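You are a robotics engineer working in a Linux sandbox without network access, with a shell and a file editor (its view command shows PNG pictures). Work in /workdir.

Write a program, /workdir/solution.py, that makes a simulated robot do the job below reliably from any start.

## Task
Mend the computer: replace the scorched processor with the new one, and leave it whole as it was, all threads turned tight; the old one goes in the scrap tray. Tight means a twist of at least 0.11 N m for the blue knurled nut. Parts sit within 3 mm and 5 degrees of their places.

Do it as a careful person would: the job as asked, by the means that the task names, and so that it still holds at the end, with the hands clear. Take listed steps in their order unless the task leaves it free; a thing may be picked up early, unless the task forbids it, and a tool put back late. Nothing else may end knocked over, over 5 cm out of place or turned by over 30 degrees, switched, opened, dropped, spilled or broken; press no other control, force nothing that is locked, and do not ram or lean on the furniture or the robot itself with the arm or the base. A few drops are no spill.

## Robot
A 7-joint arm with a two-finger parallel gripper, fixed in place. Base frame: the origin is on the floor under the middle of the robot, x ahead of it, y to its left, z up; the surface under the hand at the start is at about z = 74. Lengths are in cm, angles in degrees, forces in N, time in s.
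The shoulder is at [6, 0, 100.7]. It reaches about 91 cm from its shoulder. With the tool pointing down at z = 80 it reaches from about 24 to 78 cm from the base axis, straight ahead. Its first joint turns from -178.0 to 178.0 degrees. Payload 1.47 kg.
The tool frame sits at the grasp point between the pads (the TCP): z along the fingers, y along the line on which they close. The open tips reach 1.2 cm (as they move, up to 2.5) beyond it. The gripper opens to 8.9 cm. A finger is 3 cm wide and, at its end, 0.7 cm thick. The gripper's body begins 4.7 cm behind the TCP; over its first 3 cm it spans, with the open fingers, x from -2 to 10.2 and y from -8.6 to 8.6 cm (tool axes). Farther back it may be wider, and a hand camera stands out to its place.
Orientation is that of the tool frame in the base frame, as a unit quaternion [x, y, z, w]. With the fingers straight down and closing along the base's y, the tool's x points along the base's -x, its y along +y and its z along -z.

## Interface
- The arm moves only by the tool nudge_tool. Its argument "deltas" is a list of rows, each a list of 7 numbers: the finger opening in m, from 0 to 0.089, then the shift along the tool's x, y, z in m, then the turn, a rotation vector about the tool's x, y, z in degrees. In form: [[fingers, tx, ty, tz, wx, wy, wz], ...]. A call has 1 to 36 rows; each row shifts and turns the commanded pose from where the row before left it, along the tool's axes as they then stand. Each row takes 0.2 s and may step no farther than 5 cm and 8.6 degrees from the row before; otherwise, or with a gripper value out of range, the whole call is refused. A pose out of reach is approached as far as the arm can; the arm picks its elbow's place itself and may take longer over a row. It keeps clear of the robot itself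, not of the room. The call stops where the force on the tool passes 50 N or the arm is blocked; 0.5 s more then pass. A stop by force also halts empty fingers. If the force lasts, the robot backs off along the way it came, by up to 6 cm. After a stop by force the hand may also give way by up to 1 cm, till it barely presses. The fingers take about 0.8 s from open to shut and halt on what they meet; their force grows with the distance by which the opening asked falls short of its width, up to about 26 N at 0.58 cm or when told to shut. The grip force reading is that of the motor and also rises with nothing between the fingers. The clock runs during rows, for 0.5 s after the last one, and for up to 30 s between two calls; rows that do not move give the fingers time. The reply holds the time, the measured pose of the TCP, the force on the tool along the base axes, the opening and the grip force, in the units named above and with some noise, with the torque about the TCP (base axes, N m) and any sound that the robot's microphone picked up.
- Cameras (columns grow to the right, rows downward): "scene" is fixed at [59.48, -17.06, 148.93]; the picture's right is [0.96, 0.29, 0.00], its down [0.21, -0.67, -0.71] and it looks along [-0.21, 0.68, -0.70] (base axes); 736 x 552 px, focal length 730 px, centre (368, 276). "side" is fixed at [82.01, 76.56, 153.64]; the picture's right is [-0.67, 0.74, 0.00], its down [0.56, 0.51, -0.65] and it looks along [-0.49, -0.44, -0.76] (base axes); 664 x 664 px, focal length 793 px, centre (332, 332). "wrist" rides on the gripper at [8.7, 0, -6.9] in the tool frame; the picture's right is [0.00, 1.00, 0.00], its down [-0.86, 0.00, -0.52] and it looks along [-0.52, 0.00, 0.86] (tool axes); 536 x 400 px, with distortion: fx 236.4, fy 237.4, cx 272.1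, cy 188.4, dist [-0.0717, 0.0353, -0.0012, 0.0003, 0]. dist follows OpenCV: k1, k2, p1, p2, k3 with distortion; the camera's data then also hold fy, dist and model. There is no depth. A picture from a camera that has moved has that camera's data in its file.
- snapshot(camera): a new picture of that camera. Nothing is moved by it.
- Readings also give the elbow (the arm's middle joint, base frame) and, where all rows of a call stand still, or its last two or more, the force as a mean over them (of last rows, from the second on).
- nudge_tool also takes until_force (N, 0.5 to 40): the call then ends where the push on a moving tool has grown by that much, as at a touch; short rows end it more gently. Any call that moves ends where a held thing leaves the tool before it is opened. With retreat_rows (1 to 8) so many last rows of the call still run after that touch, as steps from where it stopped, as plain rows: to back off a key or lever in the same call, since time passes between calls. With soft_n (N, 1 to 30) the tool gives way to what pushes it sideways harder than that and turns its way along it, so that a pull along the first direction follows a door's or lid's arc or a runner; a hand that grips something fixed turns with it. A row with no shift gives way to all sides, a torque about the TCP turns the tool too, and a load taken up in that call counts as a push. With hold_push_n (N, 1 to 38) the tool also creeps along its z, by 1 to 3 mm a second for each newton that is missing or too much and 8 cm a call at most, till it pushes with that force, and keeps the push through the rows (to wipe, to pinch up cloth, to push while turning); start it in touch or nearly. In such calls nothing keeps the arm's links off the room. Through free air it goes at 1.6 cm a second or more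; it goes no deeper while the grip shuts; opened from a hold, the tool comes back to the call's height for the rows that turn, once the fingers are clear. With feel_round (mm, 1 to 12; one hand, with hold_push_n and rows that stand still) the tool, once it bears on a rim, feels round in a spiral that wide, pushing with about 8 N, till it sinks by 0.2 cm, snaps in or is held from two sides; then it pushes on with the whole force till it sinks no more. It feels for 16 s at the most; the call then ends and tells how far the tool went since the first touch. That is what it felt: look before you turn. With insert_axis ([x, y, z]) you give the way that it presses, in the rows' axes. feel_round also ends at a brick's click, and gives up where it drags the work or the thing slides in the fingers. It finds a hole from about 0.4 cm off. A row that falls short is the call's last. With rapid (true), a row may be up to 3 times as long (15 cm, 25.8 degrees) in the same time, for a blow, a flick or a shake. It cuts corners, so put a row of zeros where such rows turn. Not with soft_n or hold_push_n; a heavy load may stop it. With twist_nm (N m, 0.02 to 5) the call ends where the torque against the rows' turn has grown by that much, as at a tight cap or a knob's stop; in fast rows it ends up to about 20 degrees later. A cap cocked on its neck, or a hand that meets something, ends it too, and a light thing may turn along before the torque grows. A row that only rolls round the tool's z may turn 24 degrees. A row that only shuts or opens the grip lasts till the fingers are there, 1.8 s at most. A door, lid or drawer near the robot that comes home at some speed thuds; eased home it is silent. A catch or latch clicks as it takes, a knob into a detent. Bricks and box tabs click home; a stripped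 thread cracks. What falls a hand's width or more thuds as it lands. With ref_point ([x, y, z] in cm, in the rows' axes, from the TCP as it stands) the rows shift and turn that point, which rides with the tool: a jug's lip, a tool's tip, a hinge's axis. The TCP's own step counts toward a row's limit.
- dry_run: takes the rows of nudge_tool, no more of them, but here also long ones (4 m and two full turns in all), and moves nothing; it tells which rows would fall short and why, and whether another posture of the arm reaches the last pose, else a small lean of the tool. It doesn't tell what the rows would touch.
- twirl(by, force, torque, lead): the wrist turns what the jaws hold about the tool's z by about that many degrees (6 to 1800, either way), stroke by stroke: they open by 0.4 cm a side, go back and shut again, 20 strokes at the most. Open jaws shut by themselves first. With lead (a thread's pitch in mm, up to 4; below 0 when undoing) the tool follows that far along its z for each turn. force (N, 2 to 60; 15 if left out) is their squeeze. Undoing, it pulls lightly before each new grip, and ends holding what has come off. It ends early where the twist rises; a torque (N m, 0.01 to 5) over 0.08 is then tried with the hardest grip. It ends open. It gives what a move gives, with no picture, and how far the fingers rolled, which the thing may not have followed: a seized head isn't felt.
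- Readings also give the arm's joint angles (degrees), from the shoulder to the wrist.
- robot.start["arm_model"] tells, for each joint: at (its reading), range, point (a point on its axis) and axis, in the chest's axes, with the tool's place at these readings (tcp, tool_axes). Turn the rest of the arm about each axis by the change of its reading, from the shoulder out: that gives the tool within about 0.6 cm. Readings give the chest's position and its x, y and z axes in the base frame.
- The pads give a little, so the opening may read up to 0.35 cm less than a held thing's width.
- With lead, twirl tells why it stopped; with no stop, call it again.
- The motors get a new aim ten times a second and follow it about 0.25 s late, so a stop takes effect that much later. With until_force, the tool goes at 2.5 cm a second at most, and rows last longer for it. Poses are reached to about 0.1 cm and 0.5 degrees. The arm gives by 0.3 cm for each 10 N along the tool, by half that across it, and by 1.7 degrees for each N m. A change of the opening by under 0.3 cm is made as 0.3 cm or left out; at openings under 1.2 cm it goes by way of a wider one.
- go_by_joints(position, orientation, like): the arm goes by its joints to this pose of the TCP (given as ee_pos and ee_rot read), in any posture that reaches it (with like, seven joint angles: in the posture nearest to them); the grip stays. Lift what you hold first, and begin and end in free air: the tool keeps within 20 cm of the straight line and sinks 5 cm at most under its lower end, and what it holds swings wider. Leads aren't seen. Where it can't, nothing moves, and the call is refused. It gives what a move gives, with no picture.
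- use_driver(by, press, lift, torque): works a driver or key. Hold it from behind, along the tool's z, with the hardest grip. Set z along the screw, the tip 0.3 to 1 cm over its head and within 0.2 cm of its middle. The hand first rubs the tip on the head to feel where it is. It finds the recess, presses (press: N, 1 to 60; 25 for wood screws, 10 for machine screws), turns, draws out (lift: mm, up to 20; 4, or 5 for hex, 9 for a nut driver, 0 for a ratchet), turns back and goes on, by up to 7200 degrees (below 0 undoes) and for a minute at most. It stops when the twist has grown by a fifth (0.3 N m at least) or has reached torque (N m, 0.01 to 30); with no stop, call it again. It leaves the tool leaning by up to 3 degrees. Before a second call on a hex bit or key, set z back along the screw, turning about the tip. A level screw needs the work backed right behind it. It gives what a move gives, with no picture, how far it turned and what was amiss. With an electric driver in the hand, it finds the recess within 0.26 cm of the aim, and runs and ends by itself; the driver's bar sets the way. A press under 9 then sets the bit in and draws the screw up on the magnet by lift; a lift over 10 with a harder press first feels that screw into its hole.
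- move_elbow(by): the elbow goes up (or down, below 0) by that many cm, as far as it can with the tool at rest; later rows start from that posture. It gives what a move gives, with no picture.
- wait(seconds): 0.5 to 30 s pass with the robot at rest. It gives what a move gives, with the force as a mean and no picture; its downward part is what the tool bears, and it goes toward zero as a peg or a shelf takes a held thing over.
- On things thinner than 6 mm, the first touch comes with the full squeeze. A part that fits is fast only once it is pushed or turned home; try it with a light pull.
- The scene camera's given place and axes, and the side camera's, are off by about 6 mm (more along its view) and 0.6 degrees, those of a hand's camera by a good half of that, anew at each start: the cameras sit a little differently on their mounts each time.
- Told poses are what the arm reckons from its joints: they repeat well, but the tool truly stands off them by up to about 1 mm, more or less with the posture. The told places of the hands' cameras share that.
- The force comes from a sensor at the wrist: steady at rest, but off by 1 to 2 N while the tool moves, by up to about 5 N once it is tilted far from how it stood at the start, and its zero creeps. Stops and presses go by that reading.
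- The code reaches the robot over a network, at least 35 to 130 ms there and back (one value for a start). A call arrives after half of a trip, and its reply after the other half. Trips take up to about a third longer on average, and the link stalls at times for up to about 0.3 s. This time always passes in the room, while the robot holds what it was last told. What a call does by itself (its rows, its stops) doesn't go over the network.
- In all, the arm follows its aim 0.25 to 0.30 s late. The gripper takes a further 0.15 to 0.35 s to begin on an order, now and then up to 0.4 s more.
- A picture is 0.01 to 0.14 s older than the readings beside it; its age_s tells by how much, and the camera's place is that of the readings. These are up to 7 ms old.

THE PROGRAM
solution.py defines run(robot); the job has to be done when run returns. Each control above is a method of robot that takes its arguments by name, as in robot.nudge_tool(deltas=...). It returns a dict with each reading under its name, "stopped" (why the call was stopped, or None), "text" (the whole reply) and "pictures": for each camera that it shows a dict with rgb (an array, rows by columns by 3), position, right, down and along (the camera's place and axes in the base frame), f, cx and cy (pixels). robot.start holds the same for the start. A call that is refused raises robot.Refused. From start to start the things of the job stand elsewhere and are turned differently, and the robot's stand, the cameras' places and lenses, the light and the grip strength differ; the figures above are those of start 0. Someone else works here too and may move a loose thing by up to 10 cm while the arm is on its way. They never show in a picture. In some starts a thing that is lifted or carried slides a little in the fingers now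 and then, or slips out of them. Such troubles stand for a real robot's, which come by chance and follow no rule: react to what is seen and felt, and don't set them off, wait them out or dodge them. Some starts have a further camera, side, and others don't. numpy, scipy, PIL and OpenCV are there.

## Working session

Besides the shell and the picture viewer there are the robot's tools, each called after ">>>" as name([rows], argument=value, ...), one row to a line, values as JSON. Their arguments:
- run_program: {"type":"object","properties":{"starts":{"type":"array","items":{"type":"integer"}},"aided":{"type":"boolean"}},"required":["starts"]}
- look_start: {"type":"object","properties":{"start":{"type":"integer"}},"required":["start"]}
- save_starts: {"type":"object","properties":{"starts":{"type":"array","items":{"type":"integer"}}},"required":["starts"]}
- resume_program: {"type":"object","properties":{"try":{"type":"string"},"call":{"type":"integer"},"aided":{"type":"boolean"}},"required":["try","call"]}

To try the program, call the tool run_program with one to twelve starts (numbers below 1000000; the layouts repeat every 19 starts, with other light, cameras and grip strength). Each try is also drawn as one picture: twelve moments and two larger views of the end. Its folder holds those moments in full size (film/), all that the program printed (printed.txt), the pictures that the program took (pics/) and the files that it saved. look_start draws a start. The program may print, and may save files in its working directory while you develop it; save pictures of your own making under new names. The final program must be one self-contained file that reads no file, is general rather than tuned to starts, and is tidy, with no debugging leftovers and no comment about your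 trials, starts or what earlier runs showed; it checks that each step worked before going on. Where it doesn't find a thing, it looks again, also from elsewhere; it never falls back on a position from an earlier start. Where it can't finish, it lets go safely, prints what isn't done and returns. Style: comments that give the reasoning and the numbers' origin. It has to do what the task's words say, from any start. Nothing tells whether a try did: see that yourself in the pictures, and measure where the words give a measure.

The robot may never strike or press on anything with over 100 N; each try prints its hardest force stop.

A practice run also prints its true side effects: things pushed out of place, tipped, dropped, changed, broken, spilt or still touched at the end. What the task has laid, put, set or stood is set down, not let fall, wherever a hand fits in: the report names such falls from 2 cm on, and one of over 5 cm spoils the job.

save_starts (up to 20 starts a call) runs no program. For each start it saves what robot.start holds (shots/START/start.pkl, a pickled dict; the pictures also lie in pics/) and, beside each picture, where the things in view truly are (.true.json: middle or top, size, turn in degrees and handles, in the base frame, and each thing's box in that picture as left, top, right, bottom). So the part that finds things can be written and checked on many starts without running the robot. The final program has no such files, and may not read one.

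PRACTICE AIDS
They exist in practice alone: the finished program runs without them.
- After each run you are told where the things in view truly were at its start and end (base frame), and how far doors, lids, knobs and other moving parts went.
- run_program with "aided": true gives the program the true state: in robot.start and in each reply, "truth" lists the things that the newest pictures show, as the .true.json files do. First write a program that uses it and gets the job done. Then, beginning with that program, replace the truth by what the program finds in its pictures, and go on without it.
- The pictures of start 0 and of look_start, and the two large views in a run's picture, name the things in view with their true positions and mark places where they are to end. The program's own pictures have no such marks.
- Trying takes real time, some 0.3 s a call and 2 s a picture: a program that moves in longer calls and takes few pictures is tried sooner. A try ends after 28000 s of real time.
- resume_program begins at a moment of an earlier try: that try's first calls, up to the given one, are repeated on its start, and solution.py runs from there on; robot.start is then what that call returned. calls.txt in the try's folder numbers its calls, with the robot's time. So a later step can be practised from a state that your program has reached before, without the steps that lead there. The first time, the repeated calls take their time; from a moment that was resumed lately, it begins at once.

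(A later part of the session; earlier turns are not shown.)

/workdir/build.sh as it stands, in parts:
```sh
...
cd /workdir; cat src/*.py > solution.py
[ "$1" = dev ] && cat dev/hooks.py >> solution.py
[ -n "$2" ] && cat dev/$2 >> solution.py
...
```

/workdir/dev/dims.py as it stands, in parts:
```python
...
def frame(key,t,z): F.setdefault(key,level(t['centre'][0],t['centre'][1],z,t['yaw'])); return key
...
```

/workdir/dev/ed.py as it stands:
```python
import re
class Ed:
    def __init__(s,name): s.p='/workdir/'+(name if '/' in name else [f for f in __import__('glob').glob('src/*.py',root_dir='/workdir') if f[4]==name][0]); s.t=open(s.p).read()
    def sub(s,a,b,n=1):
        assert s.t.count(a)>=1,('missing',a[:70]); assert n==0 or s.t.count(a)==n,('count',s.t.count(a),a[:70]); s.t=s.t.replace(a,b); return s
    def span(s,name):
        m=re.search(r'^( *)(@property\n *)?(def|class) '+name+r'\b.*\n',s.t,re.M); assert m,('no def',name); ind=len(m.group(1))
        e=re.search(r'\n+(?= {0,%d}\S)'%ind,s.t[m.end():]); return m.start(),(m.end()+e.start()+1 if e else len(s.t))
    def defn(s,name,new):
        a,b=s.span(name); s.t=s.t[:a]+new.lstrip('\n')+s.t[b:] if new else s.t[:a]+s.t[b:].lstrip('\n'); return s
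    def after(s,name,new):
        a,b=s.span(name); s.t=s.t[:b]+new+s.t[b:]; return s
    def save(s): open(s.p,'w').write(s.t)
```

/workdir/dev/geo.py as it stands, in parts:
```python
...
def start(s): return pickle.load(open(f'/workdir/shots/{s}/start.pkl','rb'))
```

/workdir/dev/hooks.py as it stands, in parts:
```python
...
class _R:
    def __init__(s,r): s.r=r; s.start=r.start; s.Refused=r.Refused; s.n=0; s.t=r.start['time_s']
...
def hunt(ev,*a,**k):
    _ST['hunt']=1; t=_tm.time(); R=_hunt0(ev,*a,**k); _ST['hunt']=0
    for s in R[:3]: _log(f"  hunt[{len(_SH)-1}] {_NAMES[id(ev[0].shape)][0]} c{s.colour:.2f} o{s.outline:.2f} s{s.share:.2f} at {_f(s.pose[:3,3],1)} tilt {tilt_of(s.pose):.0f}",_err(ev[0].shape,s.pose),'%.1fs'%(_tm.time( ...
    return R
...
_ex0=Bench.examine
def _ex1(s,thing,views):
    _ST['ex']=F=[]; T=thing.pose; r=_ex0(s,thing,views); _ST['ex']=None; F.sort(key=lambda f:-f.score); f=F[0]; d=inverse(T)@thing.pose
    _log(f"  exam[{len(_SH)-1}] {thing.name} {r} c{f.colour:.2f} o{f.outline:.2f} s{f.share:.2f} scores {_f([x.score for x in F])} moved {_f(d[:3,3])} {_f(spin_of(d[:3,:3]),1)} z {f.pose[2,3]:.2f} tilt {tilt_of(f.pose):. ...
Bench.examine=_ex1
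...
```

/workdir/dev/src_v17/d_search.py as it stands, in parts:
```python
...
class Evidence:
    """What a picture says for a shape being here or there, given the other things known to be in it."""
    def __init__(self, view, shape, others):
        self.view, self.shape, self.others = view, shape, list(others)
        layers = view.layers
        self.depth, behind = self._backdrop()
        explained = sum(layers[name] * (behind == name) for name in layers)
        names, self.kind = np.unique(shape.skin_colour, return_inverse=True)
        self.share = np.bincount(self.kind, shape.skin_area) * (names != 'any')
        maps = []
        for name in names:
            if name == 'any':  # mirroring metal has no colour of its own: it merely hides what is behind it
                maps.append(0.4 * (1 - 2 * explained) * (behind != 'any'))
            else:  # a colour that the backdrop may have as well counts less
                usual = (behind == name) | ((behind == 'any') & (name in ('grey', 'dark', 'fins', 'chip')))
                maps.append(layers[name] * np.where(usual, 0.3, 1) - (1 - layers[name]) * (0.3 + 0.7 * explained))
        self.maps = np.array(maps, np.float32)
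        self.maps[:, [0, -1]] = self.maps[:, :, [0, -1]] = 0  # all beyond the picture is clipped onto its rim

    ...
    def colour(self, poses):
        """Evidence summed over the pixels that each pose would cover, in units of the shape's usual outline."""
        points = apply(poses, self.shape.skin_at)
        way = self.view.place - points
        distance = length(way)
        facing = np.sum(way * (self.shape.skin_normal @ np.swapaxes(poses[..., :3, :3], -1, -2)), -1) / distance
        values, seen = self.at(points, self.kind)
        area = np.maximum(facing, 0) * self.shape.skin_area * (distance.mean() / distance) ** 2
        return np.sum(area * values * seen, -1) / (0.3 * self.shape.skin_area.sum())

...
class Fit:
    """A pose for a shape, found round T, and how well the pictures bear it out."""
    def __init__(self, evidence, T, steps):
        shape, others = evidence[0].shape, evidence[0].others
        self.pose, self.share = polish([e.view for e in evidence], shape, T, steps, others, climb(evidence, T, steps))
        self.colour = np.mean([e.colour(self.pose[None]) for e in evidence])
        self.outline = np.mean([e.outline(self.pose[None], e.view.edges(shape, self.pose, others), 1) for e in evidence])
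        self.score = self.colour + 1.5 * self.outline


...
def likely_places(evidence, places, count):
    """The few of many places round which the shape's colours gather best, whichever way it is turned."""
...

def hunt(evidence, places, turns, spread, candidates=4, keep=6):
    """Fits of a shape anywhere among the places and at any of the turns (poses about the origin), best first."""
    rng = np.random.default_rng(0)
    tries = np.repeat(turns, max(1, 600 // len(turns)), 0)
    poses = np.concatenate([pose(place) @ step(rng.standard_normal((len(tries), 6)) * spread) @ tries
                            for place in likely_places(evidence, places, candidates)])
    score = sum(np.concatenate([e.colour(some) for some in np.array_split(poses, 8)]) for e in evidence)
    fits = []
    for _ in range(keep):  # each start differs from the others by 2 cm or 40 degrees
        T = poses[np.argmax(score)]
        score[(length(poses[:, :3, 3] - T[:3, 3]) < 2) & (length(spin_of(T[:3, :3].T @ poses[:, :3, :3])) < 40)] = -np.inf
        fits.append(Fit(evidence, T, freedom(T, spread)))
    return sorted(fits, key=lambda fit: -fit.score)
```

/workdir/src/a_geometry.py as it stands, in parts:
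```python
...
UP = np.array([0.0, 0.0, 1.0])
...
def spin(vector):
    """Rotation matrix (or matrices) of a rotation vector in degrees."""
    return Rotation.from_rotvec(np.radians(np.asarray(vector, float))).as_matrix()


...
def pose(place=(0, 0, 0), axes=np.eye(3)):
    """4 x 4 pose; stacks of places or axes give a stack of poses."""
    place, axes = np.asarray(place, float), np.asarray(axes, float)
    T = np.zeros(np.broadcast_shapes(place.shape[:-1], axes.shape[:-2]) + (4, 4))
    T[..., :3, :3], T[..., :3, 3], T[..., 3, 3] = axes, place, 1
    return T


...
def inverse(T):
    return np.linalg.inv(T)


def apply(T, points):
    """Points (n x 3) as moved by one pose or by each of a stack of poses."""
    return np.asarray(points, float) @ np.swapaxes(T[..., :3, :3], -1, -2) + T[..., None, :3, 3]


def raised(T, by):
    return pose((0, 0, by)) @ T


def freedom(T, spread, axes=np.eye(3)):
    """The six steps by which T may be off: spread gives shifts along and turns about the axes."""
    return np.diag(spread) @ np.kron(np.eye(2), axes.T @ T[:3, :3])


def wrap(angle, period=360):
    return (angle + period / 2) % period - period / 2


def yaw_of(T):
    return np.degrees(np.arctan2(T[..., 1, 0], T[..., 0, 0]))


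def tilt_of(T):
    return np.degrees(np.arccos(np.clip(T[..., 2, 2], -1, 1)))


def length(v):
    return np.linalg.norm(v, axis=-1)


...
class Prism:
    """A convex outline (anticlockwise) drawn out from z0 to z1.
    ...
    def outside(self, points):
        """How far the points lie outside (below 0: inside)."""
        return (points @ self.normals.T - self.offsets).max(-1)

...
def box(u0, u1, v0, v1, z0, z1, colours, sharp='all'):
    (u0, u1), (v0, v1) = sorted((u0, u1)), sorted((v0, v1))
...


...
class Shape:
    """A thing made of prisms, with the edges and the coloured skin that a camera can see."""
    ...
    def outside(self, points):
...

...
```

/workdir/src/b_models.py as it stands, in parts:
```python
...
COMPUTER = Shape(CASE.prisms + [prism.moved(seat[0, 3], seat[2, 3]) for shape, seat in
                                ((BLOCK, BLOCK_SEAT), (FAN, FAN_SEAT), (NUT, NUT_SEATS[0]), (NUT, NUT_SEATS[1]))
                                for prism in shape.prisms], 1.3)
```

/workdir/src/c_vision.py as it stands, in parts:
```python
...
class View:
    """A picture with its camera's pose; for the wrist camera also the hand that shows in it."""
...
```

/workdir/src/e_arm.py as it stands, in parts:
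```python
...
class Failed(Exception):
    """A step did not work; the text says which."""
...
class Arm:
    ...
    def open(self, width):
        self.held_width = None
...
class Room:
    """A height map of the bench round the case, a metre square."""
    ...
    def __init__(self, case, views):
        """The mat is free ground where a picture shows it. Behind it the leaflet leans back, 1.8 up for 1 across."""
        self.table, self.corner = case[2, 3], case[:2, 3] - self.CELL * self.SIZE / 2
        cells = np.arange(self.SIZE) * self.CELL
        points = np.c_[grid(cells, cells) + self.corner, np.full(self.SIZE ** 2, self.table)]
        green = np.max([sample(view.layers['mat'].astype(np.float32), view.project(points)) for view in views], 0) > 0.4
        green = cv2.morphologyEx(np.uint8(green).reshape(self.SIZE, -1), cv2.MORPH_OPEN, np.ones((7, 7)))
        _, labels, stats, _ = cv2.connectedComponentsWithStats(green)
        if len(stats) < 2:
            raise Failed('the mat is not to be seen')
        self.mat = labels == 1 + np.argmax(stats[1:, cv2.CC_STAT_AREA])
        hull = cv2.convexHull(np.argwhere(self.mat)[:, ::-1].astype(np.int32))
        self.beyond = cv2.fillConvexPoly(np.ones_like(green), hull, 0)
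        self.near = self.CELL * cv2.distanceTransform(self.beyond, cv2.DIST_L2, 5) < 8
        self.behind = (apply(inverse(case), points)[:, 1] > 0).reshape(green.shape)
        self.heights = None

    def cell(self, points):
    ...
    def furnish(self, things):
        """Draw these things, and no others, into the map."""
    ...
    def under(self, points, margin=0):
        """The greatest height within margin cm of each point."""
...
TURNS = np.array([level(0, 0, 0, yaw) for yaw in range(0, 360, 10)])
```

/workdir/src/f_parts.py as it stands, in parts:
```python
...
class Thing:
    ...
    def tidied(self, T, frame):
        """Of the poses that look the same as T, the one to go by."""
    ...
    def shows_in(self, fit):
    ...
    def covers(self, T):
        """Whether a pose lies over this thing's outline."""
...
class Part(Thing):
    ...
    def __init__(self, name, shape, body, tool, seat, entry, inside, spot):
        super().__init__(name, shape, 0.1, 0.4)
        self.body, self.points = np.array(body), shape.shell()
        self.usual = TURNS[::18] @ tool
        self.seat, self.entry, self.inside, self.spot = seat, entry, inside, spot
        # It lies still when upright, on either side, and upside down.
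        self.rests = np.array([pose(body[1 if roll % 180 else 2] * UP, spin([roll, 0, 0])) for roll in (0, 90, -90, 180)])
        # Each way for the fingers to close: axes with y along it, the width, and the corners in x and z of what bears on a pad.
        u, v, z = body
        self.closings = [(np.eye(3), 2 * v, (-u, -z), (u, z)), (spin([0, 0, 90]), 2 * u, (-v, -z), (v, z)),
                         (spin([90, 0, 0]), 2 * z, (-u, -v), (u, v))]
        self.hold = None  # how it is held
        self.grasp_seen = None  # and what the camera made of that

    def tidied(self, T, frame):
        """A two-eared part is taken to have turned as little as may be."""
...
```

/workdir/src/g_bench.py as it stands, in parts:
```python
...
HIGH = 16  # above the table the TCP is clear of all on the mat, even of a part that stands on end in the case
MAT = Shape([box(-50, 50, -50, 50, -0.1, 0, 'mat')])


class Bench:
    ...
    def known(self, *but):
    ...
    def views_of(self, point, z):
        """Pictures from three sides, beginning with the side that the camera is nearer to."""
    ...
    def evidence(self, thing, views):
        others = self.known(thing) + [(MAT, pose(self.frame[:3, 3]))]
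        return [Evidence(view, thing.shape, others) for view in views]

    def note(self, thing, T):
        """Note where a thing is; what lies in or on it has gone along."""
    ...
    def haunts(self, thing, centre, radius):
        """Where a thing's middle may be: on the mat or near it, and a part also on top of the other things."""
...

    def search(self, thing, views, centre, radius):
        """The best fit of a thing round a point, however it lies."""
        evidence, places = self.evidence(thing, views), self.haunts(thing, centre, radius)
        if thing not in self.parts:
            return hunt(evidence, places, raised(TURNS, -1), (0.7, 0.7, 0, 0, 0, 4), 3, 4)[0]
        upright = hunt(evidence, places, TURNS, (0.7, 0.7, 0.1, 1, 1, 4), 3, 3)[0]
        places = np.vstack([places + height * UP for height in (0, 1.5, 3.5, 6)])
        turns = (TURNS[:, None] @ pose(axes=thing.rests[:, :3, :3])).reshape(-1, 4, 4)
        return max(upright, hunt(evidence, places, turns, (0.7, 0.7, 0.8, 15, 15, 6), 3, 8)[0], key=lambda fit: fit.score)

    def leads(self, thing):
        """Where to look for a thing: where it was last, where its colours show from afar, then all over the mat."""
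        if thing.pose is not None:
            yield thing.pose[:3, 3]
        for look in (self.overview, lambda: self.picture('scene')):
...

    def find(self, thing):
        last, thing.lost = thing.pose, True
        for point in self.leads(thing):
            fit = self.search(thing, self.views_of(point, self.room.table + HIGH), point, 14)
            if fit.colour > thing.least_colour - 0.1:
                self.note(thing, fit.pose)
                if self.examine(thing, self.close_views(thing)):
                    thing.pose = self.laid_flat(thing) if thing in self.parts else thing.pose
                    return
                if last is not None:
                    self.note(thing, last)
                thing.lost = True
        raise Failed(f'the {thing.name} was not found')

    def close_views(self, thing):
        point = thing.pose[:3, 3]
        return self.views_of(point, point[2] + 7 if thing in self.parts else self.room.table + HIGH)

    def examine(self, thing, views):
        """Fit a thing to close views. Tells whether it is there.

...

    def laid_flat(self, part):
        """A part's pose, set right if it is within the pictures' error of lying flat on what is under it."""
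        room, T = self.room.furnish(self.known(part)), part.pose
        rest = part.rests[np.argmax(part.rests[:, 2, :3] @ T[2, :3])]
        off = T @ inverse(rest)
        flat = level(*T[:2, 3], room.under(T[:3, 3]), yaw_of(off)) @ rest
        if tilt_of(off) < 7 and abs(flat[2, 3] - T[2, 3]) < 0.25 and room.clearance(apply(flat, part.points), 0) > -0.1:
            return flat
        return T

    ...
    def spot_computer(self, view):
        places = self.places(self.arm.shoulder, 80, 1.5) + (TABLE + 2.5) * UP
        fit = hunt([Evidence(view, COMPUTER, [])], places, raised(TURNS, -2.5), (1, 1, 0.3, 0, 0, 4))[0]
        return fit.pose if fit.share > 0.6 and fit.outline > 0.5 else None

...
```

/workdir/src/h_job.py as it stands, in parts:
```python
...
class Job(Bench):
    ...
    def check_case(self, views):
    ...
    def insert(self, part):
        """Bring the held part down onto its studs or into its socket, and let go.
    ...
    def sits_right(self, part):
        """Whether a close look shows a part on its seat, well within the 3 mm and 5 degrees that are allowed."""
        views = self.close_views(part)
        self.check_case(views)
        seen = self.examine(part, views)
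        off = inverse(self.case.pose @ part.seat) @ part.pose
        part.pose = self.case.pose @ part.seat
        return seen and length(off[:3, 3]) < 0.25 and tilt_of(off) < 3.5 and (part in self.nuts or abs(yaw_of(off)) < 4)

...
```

View /workdir/v/s.png

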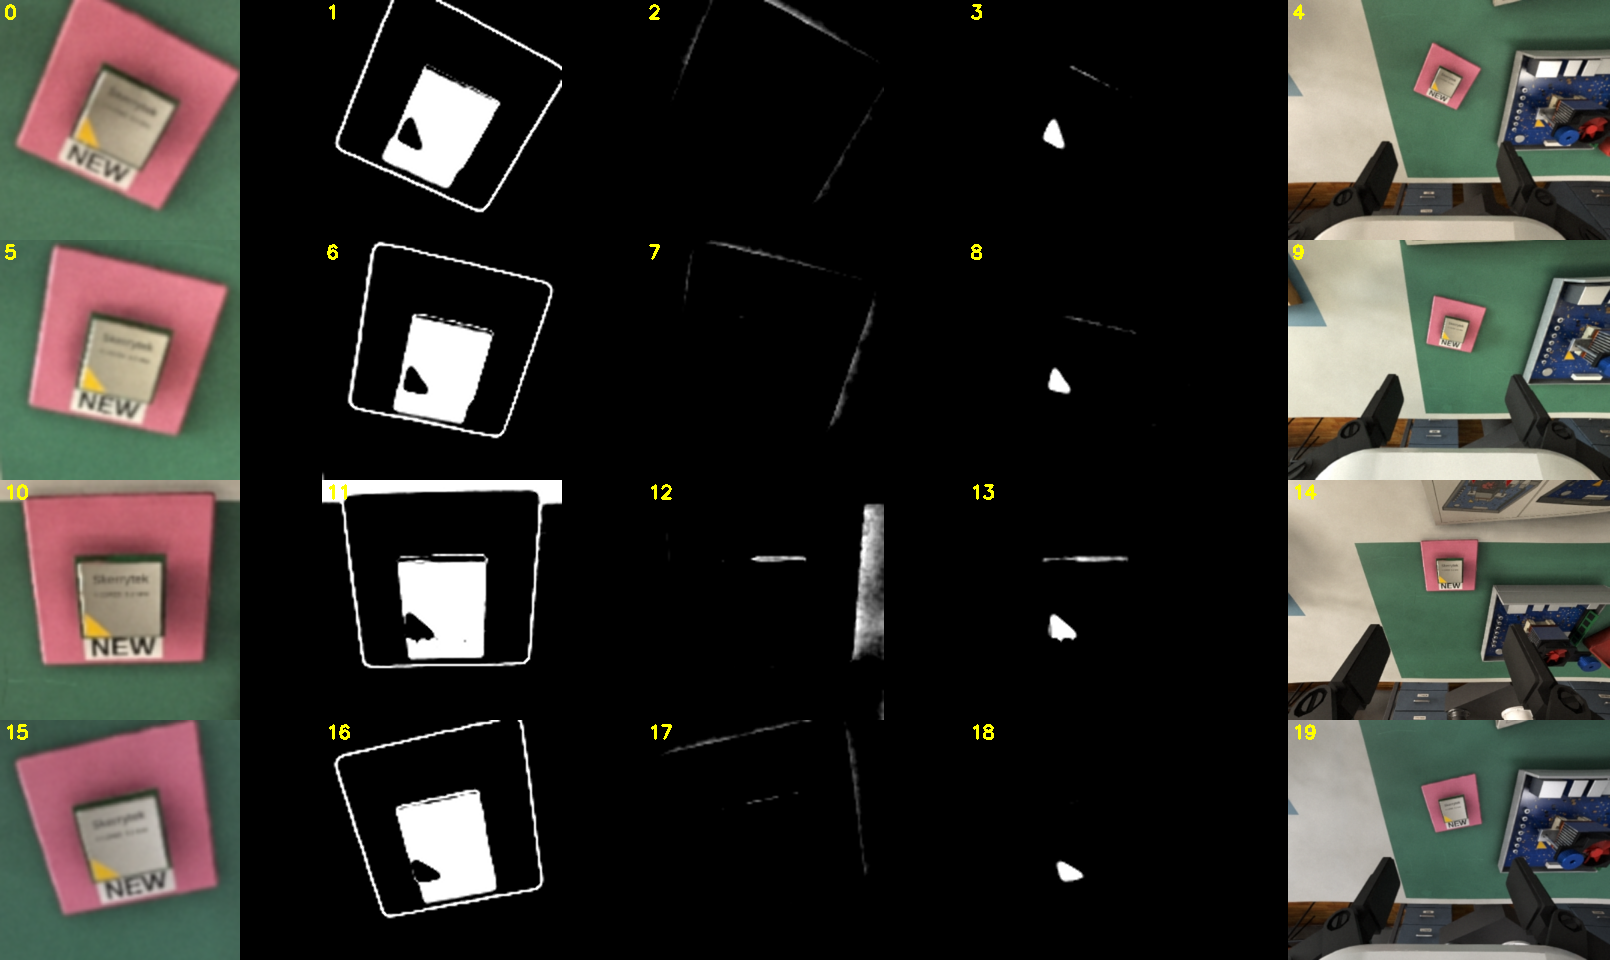

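```bash
cd /workdir/dev && cat > /tmp/e.py <<'EOF'
from ed import Ed
d=Ed('d')
d.sub('''        self.share = np.bincount(self.kind, shape.skin_area) * (names != 'any')
''','''        self.worth = shape.skin_area * np.where(shape.skin_colour == 'yellow', 4, 1)  # a small mark, but a rare colour
        self.share = np.bincount(self.kind, self.worth) * (names != 'any')
''')
d.sub('''                usual = (behind == name) | ((behind == 'any') & (name in ('grey', 'dark', 'fins', 'chip')))
                maps.append(layers[name] * np.where(usual, 0.3, 1) - (1 - layers[name]) * (0.3 + 0.7 * explained))
''','''                usual = np.maximum(explained, (behind == 'any') & (name in ('grey', 'dark', 'fins', 'chip')))
                maps.append(layers[name] * (1 - 0.7 * usual) - (1 - layers[name]) * (0.3 + 0.7 * explained))
''')
d.sub("np.maximum(facing, 0) * self.shape.skin_area *","np.maximum(facing, 0) * self.worth *")
d.sub("self.score = self.colour + 1.5 * self.outline","self.score = self.colour + 1.5 * self.outline + self.share")
d.sub('''def hunt(evidence, places, turns, spread, candidates=4, keep=6):
    """Fits of a shape anywhere among the places and at any of the turns (poses about the origin), best first."""''','''def hunt(evidence, places, turns, spread, keep):
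    """Fits of a shape near any of a few places and at any of the turns (poses about the origin), best first."""''')
d.sub('''@ tries
                            for place in likely_places(evidence, places, candidates)])''','''@ tries for place in places])''')
d.save()
e=Ed('e')
e.sub('''        self.beyond = cv2''','''        self.shape = Shape([Prism(cv2.approxPolyDP(hull, 4, True)[:, 0] * self.CELL + self.corner, self.table - 0.1, self.table, 'mat')])
        self.beyond = cv2''')
e.sub('''        self.near = self.CELL * cv2.distanceTransform(self.beyond, cv2.DIST_L2, 5) < 8
        self.behind = (apply(inverse(case), points)[:, 1] > 0).reshape(green.shape)
''','''        self.behind = (apply(inverse(case), points)[:, 1] > 0).reshape(green.shape)
        self.near = self.CELL * cv2.distanceTransform(self.beyond, cv2.DIST_L2, 5) < np.where(self.behind, 2, 8)
''')
e.save()
g=Ed('g')
g.sub("MAT = Shape([box(-50, 50, -50, 50, -0.1, 0, 'mat')])\n","")
g.sub("[(MAT, pose(self.frame[:3, 3]))]","[(self.room.shape, pose())]")
g.defn('search','''
    def search(self, thing, views, centre, radius):
        """The best fit of a thing at a point or round it, however it lies."""
        evidence, places = self.evidence(thing, views), self.haunts(thing, centre, radius)
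        likely = likely_places(evidence, places, 3) + [places[np.argmin(length((places - centre)[:, :2]))]]
        if thing not in self.parts:
            return hunt(evidence, likely, raised(TURNS, -1), (0.7, 0.7, 0, 0, 0, 4), 4)[0]
        fits = hunt(evidence, likely, TURNS, (0.7, 0.7, 0.1, 1, 1, 4), 4)
        props = self.room.under(places, 3)  # a part's middle can be high only where there is something to lean on
        places = np.vstack([(places + by * UP)[places[:, 2] + by < props + 3] for by in (0, 1.5, 3.5, 6)])
        turns = (TURNS[:, None] @ pose(axes=thing.rests[:, :3, :3])).reshape(-1, 4, 4)
        fits += hunt(evidence, likely_places(evidence, places, 3) + likely[-1:], turns, (0.7, 0.7, 0.8, 15, 15, 6), 8)
        return max(fits, key=lambda fit: fit.score)
''')
g.sub('''        fit = hunt([Evidence(view, COMPUTER, [])], places, raised(TURNS, -2.5), (1, 1, 0.3, 0, 0, 4))[0]
''','''        evidence = [Evidence(view, COMPUTER, [])]
        fit = hunt(evidence, likely_places(evidence, places, 4), raised(TURNS, -2.5), (1, 1, 0.3, 0, 0, 4), 6)[0]
''')
g.save()
EOF
PYTHONPATH=. python3 /tmp/e.py
cat > ob.py <<'EOF'
# offline bench
import sys,pickle,glob,time,copy,numpy as np,cv2
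sys.path.insert(0,'/workdir/dev')
for f in sorted(glob.glob('/workdir/src/[a-h]_*.py')): exec(compile(open(f).read(),f,'exec'))
np.set_printoptions(suppress=True,linewidth=200,precision=2)
_st=pickle.load(open('/workdir/shots/0/start.pkl','rb'))
class _Rb: start=_st
def shots(run): return pickle.load(open(f'/workdir/runs/{run}/shots.pkl','rb'))
def mk(s): return View(s['pic'],s['camera'],*((pose(s['p'],s['R']),s['w']) if s['cam']=='wrist' else ()))
TN=['open computer case','scrap tray','processor carrier','blue knurled nut','blue knurled nut','processor fan','finned cooling block','scorched processor','new processor']
def bench(S):
    j=Job(_Rb); k=next(i for i,s in enumerate(S) if s['known'][0] is not None and s['known'][3] is not None)
    j.frame=S[k]['known'][0]; mount=inverse(pose(S[k+1]['p'],S[k+1]['R']))@S[k+1]['camera']; V=[mk(s) for s in S[:k+1] if s['cam']=='wrist']
    for v in V: v.camera=v.tool@mount
    sc=mk(S[k]); fit=Fit([Evidence(sc,COMPUTER,[])],j.frame,freedom(j.frame,(1,1,.3,.3,.3,1))); sc.camera=j.frame@inverse(fit.pose)@sc.camera
    j.room=Room(j.frame,V+[sc]); return j
def state(j,s):
    for k,t in enumerate(j.things): t.pose=s['known'][k]; t.lost=t.pose is None or k in s.get('lost',[])
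def err(s,k,T):
    c=[t for t in s['truth'] if t['name']==TN[k] and 'centre' in t]
    if not c: return None
    t=min(c,key=lambda t:length(np.array(t['centre'])-T[:3,3])); return T[:3,3]-t['centre'],round(float(wrap(yaw_of(T)-t['yaw'])),1),t['tilt']
def desc(f): return f"c{f.colour:.2f} o{f.outline:.2f} s{f.share:.2f} ={f.score:.2f} z{f.pose[2,3]:.1f} tilt {tilt_of(f.pose):.0f}"
EOF
cat > t11.py <<'EOF'
from ob import *
for run in sys.argv[1:]:
    S=shots(run); j=bench(S); print(run,len(j.room.shape.prisms[0].outline),j.room.shape.outside(np.array([j.frame[:3,3]-[0,0,0.05]])))
    state(j,S[7]); t=time.time(); f=j.search(j.new,[mk(s) for s in S[7:10]],j.new.pose[:3,3],14); print(' true',desc(f),err(S[8],8,f.pose),'%.0fs'%(time.time()-t)); T=f.pose
    # false scores: every part known, look for another of each kind
    idx=[i for i in range(10,len(S)-2) if all(s['tag']=='find' and s['cam']=='wrist' for s in S[i:i+3]) and np.ptp([s['p'] for s in S[i:i+3]],axis=0).max()<2]
    for i in idx[::max(1,len(idx)//6)][:6]:
        state(j,S[i]); j.new.pose=T; j.new.lost=False; V=[mk(s) for s in S[i:i+3]]; out=[]
        for p in (j.nuts[0],j.fan,j.block,j.old,j.new):
            q=copy.copy(p); j.parts.append(q); f=j.search(q,V,S[i]['p'],14); j.parts.pop(); out.append(f"{p.name[:4]} {f.score:.2f}(c{f.colour:.2f})")
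        print('  ',i,*out)
EOF
(python3 t11.py 018_start10 018_start13 > /tmp/o1 & python3 t11.py 018_start7 018_start0 > /tmp/o2; wait; cat /tmp/o1 /tmp/o2)
```

```text
018_start10 8 [-0.05]
 true c0.51 o0.67 s0.83 =2.35 z76.0 tilt 3 (array([-0.01, -0.03, -0.11]), -0.1, 0) 4s
   90 blue 0.41(c-0.31) fan 0.95(c-0.02) cool 1.83(c0.10) scor 1.74(c0.13) new  1.91(c0.18)
   124 blue 1.52(c0.25) fan 1.21(c-0.05) cool 2.16(c0.27) scor 0.48(c-0.02) new  1.29(c-0.04)
   132 blue 1.87(c0.24) fan 1.01(c0.04) cool 2.08(c0.32) scor 1.17(c0.38) new  1.17(c0.38)
   140 blue 1.66(c0.22) fan 1.27(c-0.10) cool 2.66(c0.90) scor 1.78(c0.42) new  1.87(c0.66)
   146 blue 1.63(c0.25) fan 1.40(c-0.02) cool 0.93(c0.30) scor 0.79(c-0.02) new  0.83(c-0.02)
   154 blue 1.78(c0.20) fan 1.49(c-0.05) cool 0.80(c0.30) scor 0.75(c-0.02) new  0.57(c0.33)
018_start13 8 [-0.05]
 true c0.52 o0.69 s0.87 =2.43 z76.0 tilt 1 (array([-0.02,  0.02, -0.07]), -0.8, 0) 3s
   46 blue 0.84(c-0.01) fan 1.36(c-0.05) cool 0.99(c0.11) scor 0.97(c0.19) new  1.13(c0.28)
   49 blue 0.25(c0.01) fan 0.84(c-0.03) cool 0.87(c0.10) scor 1.35(c-0.01) new  1.40(c0.10)
   73 blue 1.98(c0.27) fan 1.14(c-0.02) cool 2.03(c0.24) scor 1.43(c-0.03) new  1.30(c0.42)
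   76 blue 0.96(c0.21) fan 0.95(c-0.06) cool 0.89(c-0.02) scor 0.76(c0.04) new  1.28(c0.30)
   119 blue 1.61(c0.28) fan 1.45(c-0.03) cool 1.01(c0.28) scor 1.05(c0.34) new  0.53(c0.40)
   122 blue 0.88(c0.03) fan 1.06(c-0.04) cool 0.88(c0.19) scor 0.77(c0.12) new  1.19(c0.23)
018_start7 8 [-0.05]
 true c0.64 o0.71 s0.89 =2.60 z76.2 tilt 1 (array([0.02, 0.1 , 0.08]), 0.4, 0) 4s
   10 blue 0.79(c-0.02) fan 1.09(c-0.04) cool 1.25(c-0.01) scor 1.79(c-0.02) new  1.84(c0.17)
   142 blue 0.71(c-0.02) fan 0.87(c-0.04) cool 1.37(c0.08) scor 1.91(c-0.01) new  1.94(c0.20)
   214 blue 0.65(c-0.19) fan 0.86(c-0.07) cool 1.52(c0.11) scor 1.69(c0.12) new  1.90(c0.04)
   360 blue 0.99(c-0.13) fan 1.05(c-0.03) cool 2.10(c0.11) scor 1.88(c0.07) new  1.94(c0.12)
   370 blue 0.79(c-0.03) fan 0.63(c-0.18) cool 1.09(c0.01) scor 1.81(c0.09) new  1.85(c0.04)
   395 blue 1.87(c0.26) fan 0.87(c0.03) cool 0.87(c0.08) scor 1.25(c-0.05) new  1.65(c0.05)
018_start0 9 [-0.05]
 true c0.46 o0.70 s0.87 =2.38 z76.0 tilt 1 (array([ 0.06, -0.02, -0.11]), 0.3, 0) 4s
   10 blue 0.49(c-0.04) fan 0.76(c-0.03) cool 0.64(c0.07) scor 0.52(c0.16) new  1.13(c0.11)
   72 blue 0.62(c0.06) fan 1.46(c-0.03) cool 1.22(c0.03) scor 0.51(c0.20) new  0.32(c0.31)
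   175 blue 0.41(c-0.07) fan 1.06(c-0.01) cool 1.51(c0.14) scor 0.70(c0.07) new  1.37(c-0.02)
   186 blue 0.71(c-0.02) fan 0.80(c-0.08) cool 2.02(c0.22) scor 0.91(c0.12) new  1.22(c0.06)
   212 blue 0.90(c0.01) fan 0.77(c-0.09) cool 1.95(c0.23) scor 0.88(c0.07) new  1.28(c0.03)
   223 blue 0.83(c0.02) fan 0.94(c-0.03) cool 1.24(c0.18) scor 1.10(c0.17) new  1.06(c0.15)
```

```bash
cd /workdir && grep -n -B12 '!! Failed in overview' runs/018_start7/log.txt | cut -c1-170 | grep -v hunt; sed -n '1255,1266p' runs/018_start7/calls.txt; python3 - <<'EOF'
import pickle,numpy as np
S=pickle.load(open('/workdir/runs/018_start7/shots.pkl','rb'))
for s in S[362:368]: print(s['tag'],np.round(s['p'],1),np.round(s['R'][:,0],2),s['w'])
EOF
```

```text
540-  fit[359] fan c1.06 o0.50 s0.78 moved [0.17, 0.16, 0.0] [0.0, 0.0, 0.1] err [0.24, 0.04, 0.04] yaw 0.6 ttilt 0
541-  fit[359] block c0.73 o0.53 s0.77 moved [-0.04, 0.19, 0.0] [0.0, 0.0, -0.1] err [0.14, 0.12, 0.04] yaw -0.0 ttilt 0
542-  fit[359] old c0.45 o0.72 s0.96 moved [0.1, 0.11, 0.0] [0.0, 0.0, 0.2] err [0.12, 0.1, 0.01] yaw 0.1 ttilt 0
543-find new processor #1242 t2071
550-  exam[365] new processor False c0.55 o0.25 s0.27 scores [0.92, 0.91, 0.9, 0.86, -0.17, -0.17, -0.17, -0.17] moved [0.0, 0.0, 0.0] [0.0, 0.0, 0.0] z 77.59 tilt 3 err 
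551-overview  #1260 t2101
552:!! Failed in overview: the hand did not get to its place #1261 p[37.8, 63.1, 90.8]
1255 2095.6 s nudge_tool
1256 2096.6 s nudge_tool
1257 2096.7 s snapshot
1258 2100.1 s nudge_tool
1259 2101.1 s nudge_tool
1260 2101.2 s snapshot
1261 2104.4 s nudge_tool
1262 2105.5 s nudge_tool
1263 2106.3 s nudge_tool
1264 2109.7 s nudge_tool
1265 2110.7 s nudge_tool
1266 2110.8 s snapshot
find [28.8 60.5 90. ] [ 0.71 -0.7  -0.  ] 8.89
find [37.8 63.2 85.5] [ 0.71 -0.7   0.  ] 8.89
find [36.8 61.6 85.3] [0.71 0.71 0.  ] 8.89
find [37.9 63.2 85.4] [-0.71  0.71  0.  ] 8.89
overview [ 33.6  40.7 102. ] [0.7  0.71 0.  ] 8.89
find [28.6 60.4 90.1] [-0.71  0.7   0.  ] 8.89
```

```bash
cd /workdir/dev && cat > /tmp/e.py <<'EOF'
from ed import Ed
g=Ed('g')
g.sub('''        return max(fits, key=lambda fit: fit.score)

    def leads''','''        return max(fits, key=lambda fit: (self.can_lie(thing, fit.pose), fit.score))

    def can_lie(self, part, T):
        """Whether a part at T would rest on something without being sunk into it."""
        def gaps(points):
            return np.min([shape.outside(apply(inverse(at) @ T, points)) for shape, at in self.known(part)]
                          + [apply(T, points)[:, 2] - self.room.table], 0)

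        return gaps(part.points).min() < 0.5 and np.mean(gaps(0.7 * part.points) < 0) < 0.2

    def leads''')
g.defn('find','''
    def find(self, thing):
        """Follow the leads till a close look leaves no doubt; else take the likeliest of what they led to.

        Things in the case that look like a part, such as a port for a processor, show little colour of their own.
        """
        thing.lost, fits = True, []
        for point in self.leads(thing):
            fit = self.search(thing, self.views_of(point, self.room.table + HIGH), point, 14)
            if thing.shows_in(fit):
                fit = self.examine(thing, fit.pose, self.close_views(thing, fit.pose))
            if thing.shows_in(fit) and (thing not in self.parts or self.can_lie(thing, fit.pose)):
                fits.append(fit)
                if thing not in self.parts or (fit.colour > 0.3 and fit.score > 2):
                    break
        if not fits:
            raise Failed(f'the {thing.name} was not found')
        T = max(fits, key=lambda fit: fit.score).pose
        self.note(thing, self.laid_flat(thing, T) if thing in self.parts else T)
''')
g.defn('close_views','''
    def close_views(self, thing, T):
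        return self.views_of(T[:3, 3], apply(T, thing.shape.corners)[:, 2].max() + 6)
''')
g.defn('examine','''
    def examine(self, thing, T, views):
        """The best fit near T. A part is also tried upside down and by quarter turns, which its outline hardly tells."""
        evidence = self.evidence(thing, views)
        if thing not in self.parts:
            return Fit(evidence, T, freedom(T, (0.3, 0.3, 0, 0, 0, 2)))
        variants = [T @ turn @ pose(axes=spin([roll, 0, 0])) for roll in (0, 180) for turn in TURNS[::9]]
        return max((Fit(evidence, T, freedom(T, (0.3, 0.3, 0.3, 5, 5, 5))) for T in variants), key=lambda fit: fit.score)
''')
g.sub('''    def laid_flat(self, part):
        """A part's pose, set''','''    def laid_flat(self, part, T):
        """A part's pose, set''')
g.sub("room, T = self.room.furnish(self.known(part)), part.pose","room = self.room.furnish(self.known(part))")
g.save()
h=Ed('h')
h.sub('''        views = self.close_views(part)
        self.check_case(views)
        seen = self.examine(part, views)
        off = inverse(self.case.pose @ part.seat) @ part.pose
        part.pose = self.case.pose @ part.seat
        return seen and length''','''        views = self.close_views(part, part.pose)
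        self.check_case(views)
        fit = self.examine(part, part.pose, views)
        off = inverse(self.case.pose @ part.seat) @ part.tidied(fit.pose, self.frame)
        return part.shows_in(fit) and length''')
h.save()
Ed('f').sub("super().__init__(name, shape, 0.1, 0.4)","super().__init__(name, shape, 0.03, 0.45)").save()
k=Ed('dev/hooks.py')
k.sub("def _ex1(s,thing,views):","def _ex1(s,thing,T,views):").sub("T=thing.pose; r=_ex0(s,thing,views)","r=_ex0(s,thing,T,views)").sub("d=inverse(T)@thing.pose","d=inverse(T)@f.pose").sub("{thing.name} {r} c","{thing.name} c")
k.save()
EOF
PYTHONPATH=. python3 /tmp/e.py
sed -i 's/out.append(f"{p.name\[:4\]} {f.score:.2f}(c{f.colour:.2f})")/out.append(f"{p.name[:4]} {f.score:.2f}(c{f.colour:.2f} s{f.share:.2f}{chr(43) if j.can_lie(q,f.pose) else chr(45)})")/' t11.py
(python3 t11.py 018_start10 018_start13 > /tmp/o1 & python3 t11.py 018_start7 018_start0 > /tmp/o2; wait; cat /tmp/o1 /tmp/o2)
```

```text
018_start10 8 [-0.05]
 true c0.54 o0.67 s0.79 =2.34 z76.0 tilt 1 (array([-0.01, -0.03, -0.08]), -0.0, 0) 3s
   90 blue 0.41(c-0.31 s0.32+) fan 0.57(c-0.11 s0.27+) cool 0.68(c-0.00 s0.23+) scor 0.85(c0.07 s0.26+) new  1.07(c0.25 s0.29+)
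   124 blue 1.21(c0.15 s0.35+) fan 0.27(c-0.26 s0.19+) cool 0.61(c-0.13 s0.31+) scor 0.40(c0.23 s0.00+) new  1.15(c0.14 s0.36+)
   132 blue 1.13(c0.09 s0.35+) fan 0.27(c-0.17 s0.11+) cool 0.84(c0.38 s0.14+) scor 1.17(c0.38 s0.30+) new  1.17(c0.38 s0.30+)
   140 blue 1.20(c0.09 s0.41+) fan 0.50(c-0.22 s0.28+) cool 2.66(c0.90 s0.78+) scor 1.55(c0.42 s0.45+) new  1.83(c0.69 s0.46+)
   146 blue 1.13(c0.06 s0.39+) fan 0.37(c-0.17 s0.20+) cool 0.93(c0.30 s0.21+) scor 0.79(c-0.02 s0.50+) new  0.64(c0.35 s0.19+)
   154 blue 0.99(c0.07 s0.27+) fan 0.15(c-0.22 s0.09+) cool 0.80(c0.30 s0.13+) scor 0.75(c-0.02 s0.50+) new  0.57(c0.33 s0.15+)
018_start13 8 [-0.05]
 true c0.52 o0.69 s0.87 =2.43 z76.0 tilt 1 (array([-0.02,  0.02, -0.07]), -0.8, 0) 4s
   46 blue 0.84(c-0.01 s0.53-) fan 1.36(c-0.05 s0.64-) cool 0.82(c0.13 s0.22+) scor 0.74(c0.06 s0.23+) new  1.03(c0.17 s0.27+)
   49 blue 0.25(c0.01 s0.17-) fan 0.83(c-0.18 s0.37+) cool 0.80(c0.05 s0.28+) scor 0.83(c0.19 s0.26+) new  0.94(c0.13 s0.32+)
   73 blue 1.14(c0.14 s0.30+) fan 0.60(c-0.25 s0.33+) cool 0.80(c0.01 s0.33+) scor 0.73(c0.45 s0.18+) new  0.80(c0.42 s0.13+)
   76 blue 0.96(c0.21 s0.33+) fan 0.75(c-0.05 s0.38+) cool 0.89(c-0.02 s0.40+) scor 0.40(c-0.08 s0.25+) new  1.28(c0.30 s0.73+)
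   119 blue 1.25(c0.13 s0.40+) fan 0.65(c-0.21 s0.31+) cool 0.81(c0.17 s0.19+) scor 1.05(c0.34 s0.24+) new  0.51(c0.39 s0.00+)
   122 blue 0.88(c0.03 s0.24+) fan 0.82(c-0.05 s0.43+) cool 0.88(c0.19 s0.26+) scor 0.77(c0.12 s0.31+) new  1.10(c0.12 s0.63+)
018_start7 8 [-0.05]
 true c0.64 o0.71 s0.89 =2.60 z76.2 tilt 1 (array([0.02, 0.1 , 0.08]), 0.4, 0) 3s
   10 blue 0.79(c-0.02 s0.58+) fan 0.66(c-0.16 s0.37+) cool 0.79(c-0.01 s0.31+) scor 0.94(c0.06 s0.42+) new  1.84(c0.17 s0.70-)
   142 blue 0.38(c-0.26 s0.42+) fan 0.55(c-0.29 s0.46+) cool 0.47(c-0.12 s0.20+) scor 1.91(c-0.01 s0.84-) new  1.94(c0.20 s0.72-)
   214 blue 0.29(c-0.21 s0.30+) fan 0.86(c-0.07 s0.42+) cool 0.69(c-0.01 s0.24+) scor 0.93(c0.05 s0.33+) new  1.90(c0.04 s0.74-)
   360 blue 0.99(c-0.13 s0.62-) fan 1.05(c-0.03 s0.35-) cool 0.53(c-0.18 s0.28+) scor 1.88(c0.07 s0.79-) new  1.94(c0.12 s0.80-)
   370 blue 0.08(c0.00 s0.08+) fan 0.63(c-0.18 s0.30-) cool 0.71(c-0.01 s0.28+) scor 0.42(c0.05 s0.12+) new  1.85(c0.04 s0.72-)
   395 blue 0.95(c0.05 s0.32+) fan 0.87(c0.03 s0.29+) cool 0.87(c0.08 s0.25+) scor 1.25(c-0.05 s0.85-) new  0.57(c0.07 s0.33+)
018_start0 9 [-0.05]
 true c0.46 o0.70 s0.87 =2.38 z76.0 tilt 1 (array([ 0.06, -0.02, -0.11]), 0.3, 0) 4s
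   10 blue 0.19(c-0.08 s0.17+) fan 0.76(c-0.03 s0.41+) cool 0.62(c0.04 s0.19+) scor 0.42(c0.14 s0.06+) new  0.92(c0.16 s0.29+)
   72 blue 0.62(c0.06 s0.32+) fan 0.30(c-0.23 s0.17+) cool 1.22(c0.03 s0.70+) scor 0.51(c0.20 s0.10+) new  0.29(c0.23 s0.00+)
   175 blue 0.41(c-0.11 s0.06+) fan 0.26(c-0.37 s0.22+) cool 0.94(c-0.00 s0.36+) scor 0.70(c0.07 s0.42-) new  1.37(c-0.02 s0.79+)
   186 blue 0.71(c-0.02 s0.37+) fan 0.80(c-0.08 s0.33+) cool 0.85(c0.04 s0.34+) scor 0.91(c0.12 s0.41-) new  1.22(c0.06 s0.50+)
   212 blue 0.90(c0.01 s0.38+) fan 0.77(c-0.09 s0.36+) cool 0.97(c0.05 s0.36+) scor 0.61(c0.02 s0.19+) new  1.28(c0.03 s0.55+)
   223 blue 0.83(c0.02 s0.32+) fan 0.94(c-0.03 s0.37+) cool 0.94(c0.01 s0.31+) scor 1.10(c0.17 s0.53-) new  0.85(c0.04 s0.30+)
```

```bash
cd /workdir/dev && cat > t12.py <<'EOF'
# single-view look statistics with the present evidence, for things whose known pose agrees with the truth
from ob import *
import collections
D=collections.defaultdict(list)
for run in sys.argv[1:]:
    S=shots(run); j=bench(S)
    for i,s in enumerate(S):
        if s['tag'] not in ('pick','set_down','insert') or s['cam']!='wrist': continue
        state(j,s); v=mk(s)
        for k,t in enumerate(j.things):
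            if t.lost or k<3 or length((t.pose[:3,3]-s['p'])[:2])>1.5 or not 0<s['p'][2]-t.pose[2,3]<8.5: continue
            e=err(s,k,t.pose)
            if e is None or length(e[0])>0.3: continue
            if any(o is not t and not o.lost and length((o.pose-t.pose)[:2,3])<1 and o.pose[2,3]>t.pose[2,3] for o in j.parts): continue
            f=Fit(j.evidence(t,[v]),t.pose,freedom(t.pose,(0.3,0.3,0,0,0,3))); D[t.name,'held' if s['held']==k else 'case' if j.case.covers(t.pose) else 'free'].append((f.colour,f.outline,f.share))
for n,v in sorted(D.items()):
    v=np.array(v); print(n,len(v),*[np.percentile(v[:,k],[0,50]).round(2) for k in range(3)])
EOF
python3 t12.py 017_start0 017_start7 017_start10 017_start13 018_start7 018_start10
```

```text
('blue nut', 'free') 16 [0.74 0.9 ] [0.5  0.61] [0.63 0.74]
('blue nut', 'held') 34 [0.59 0.74] [0.5  0.55] [0.48 0.74]
('cooling block', 'case') 8 [0.64 0.66] [0.64 0.66] [0.62 0.77]
('cooling block', 'free') 8 [0.82 0.85] [0.6 0.6] [0.66 0.79]
('cooling block', 'held') 15 [0.31 0.61] [0.57 0.61] [0.6  0.74]
('fan', 'case') 8 [0.74 0.77] [0.45 0.51] [0.58 0.69]
('fan', 'free') 8 [1.04 1.07] [0.44 0.47] [0.63 0.78]
('fan', 'held') 15 [0.72 0.86] [0.38 0.46] [0.61 0.74]
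('new processor', 'case') 3 [0.7  0.74] [0.55 0.68] [0.61 0.74]
('new processor', 'free') 4 [0.68 0.71] [0.64 0.68] [0.76 0.83]
('new processor', 'held') 7 [0.73 0.76] [0.56 0.62] [0.58 0.73]
('scorched processor', 'case') 6 [0.21 0.29] [0.57 0.65] [0.49 0.68]
('scorched processor', 'free') 6 [0.76 0.8 ] [0.63 0.65] [0.85 0.89]
('scorched processor', 'held') 12 [0.08 0.52] [0.54 0.6 ] [0.59 0.71]
```

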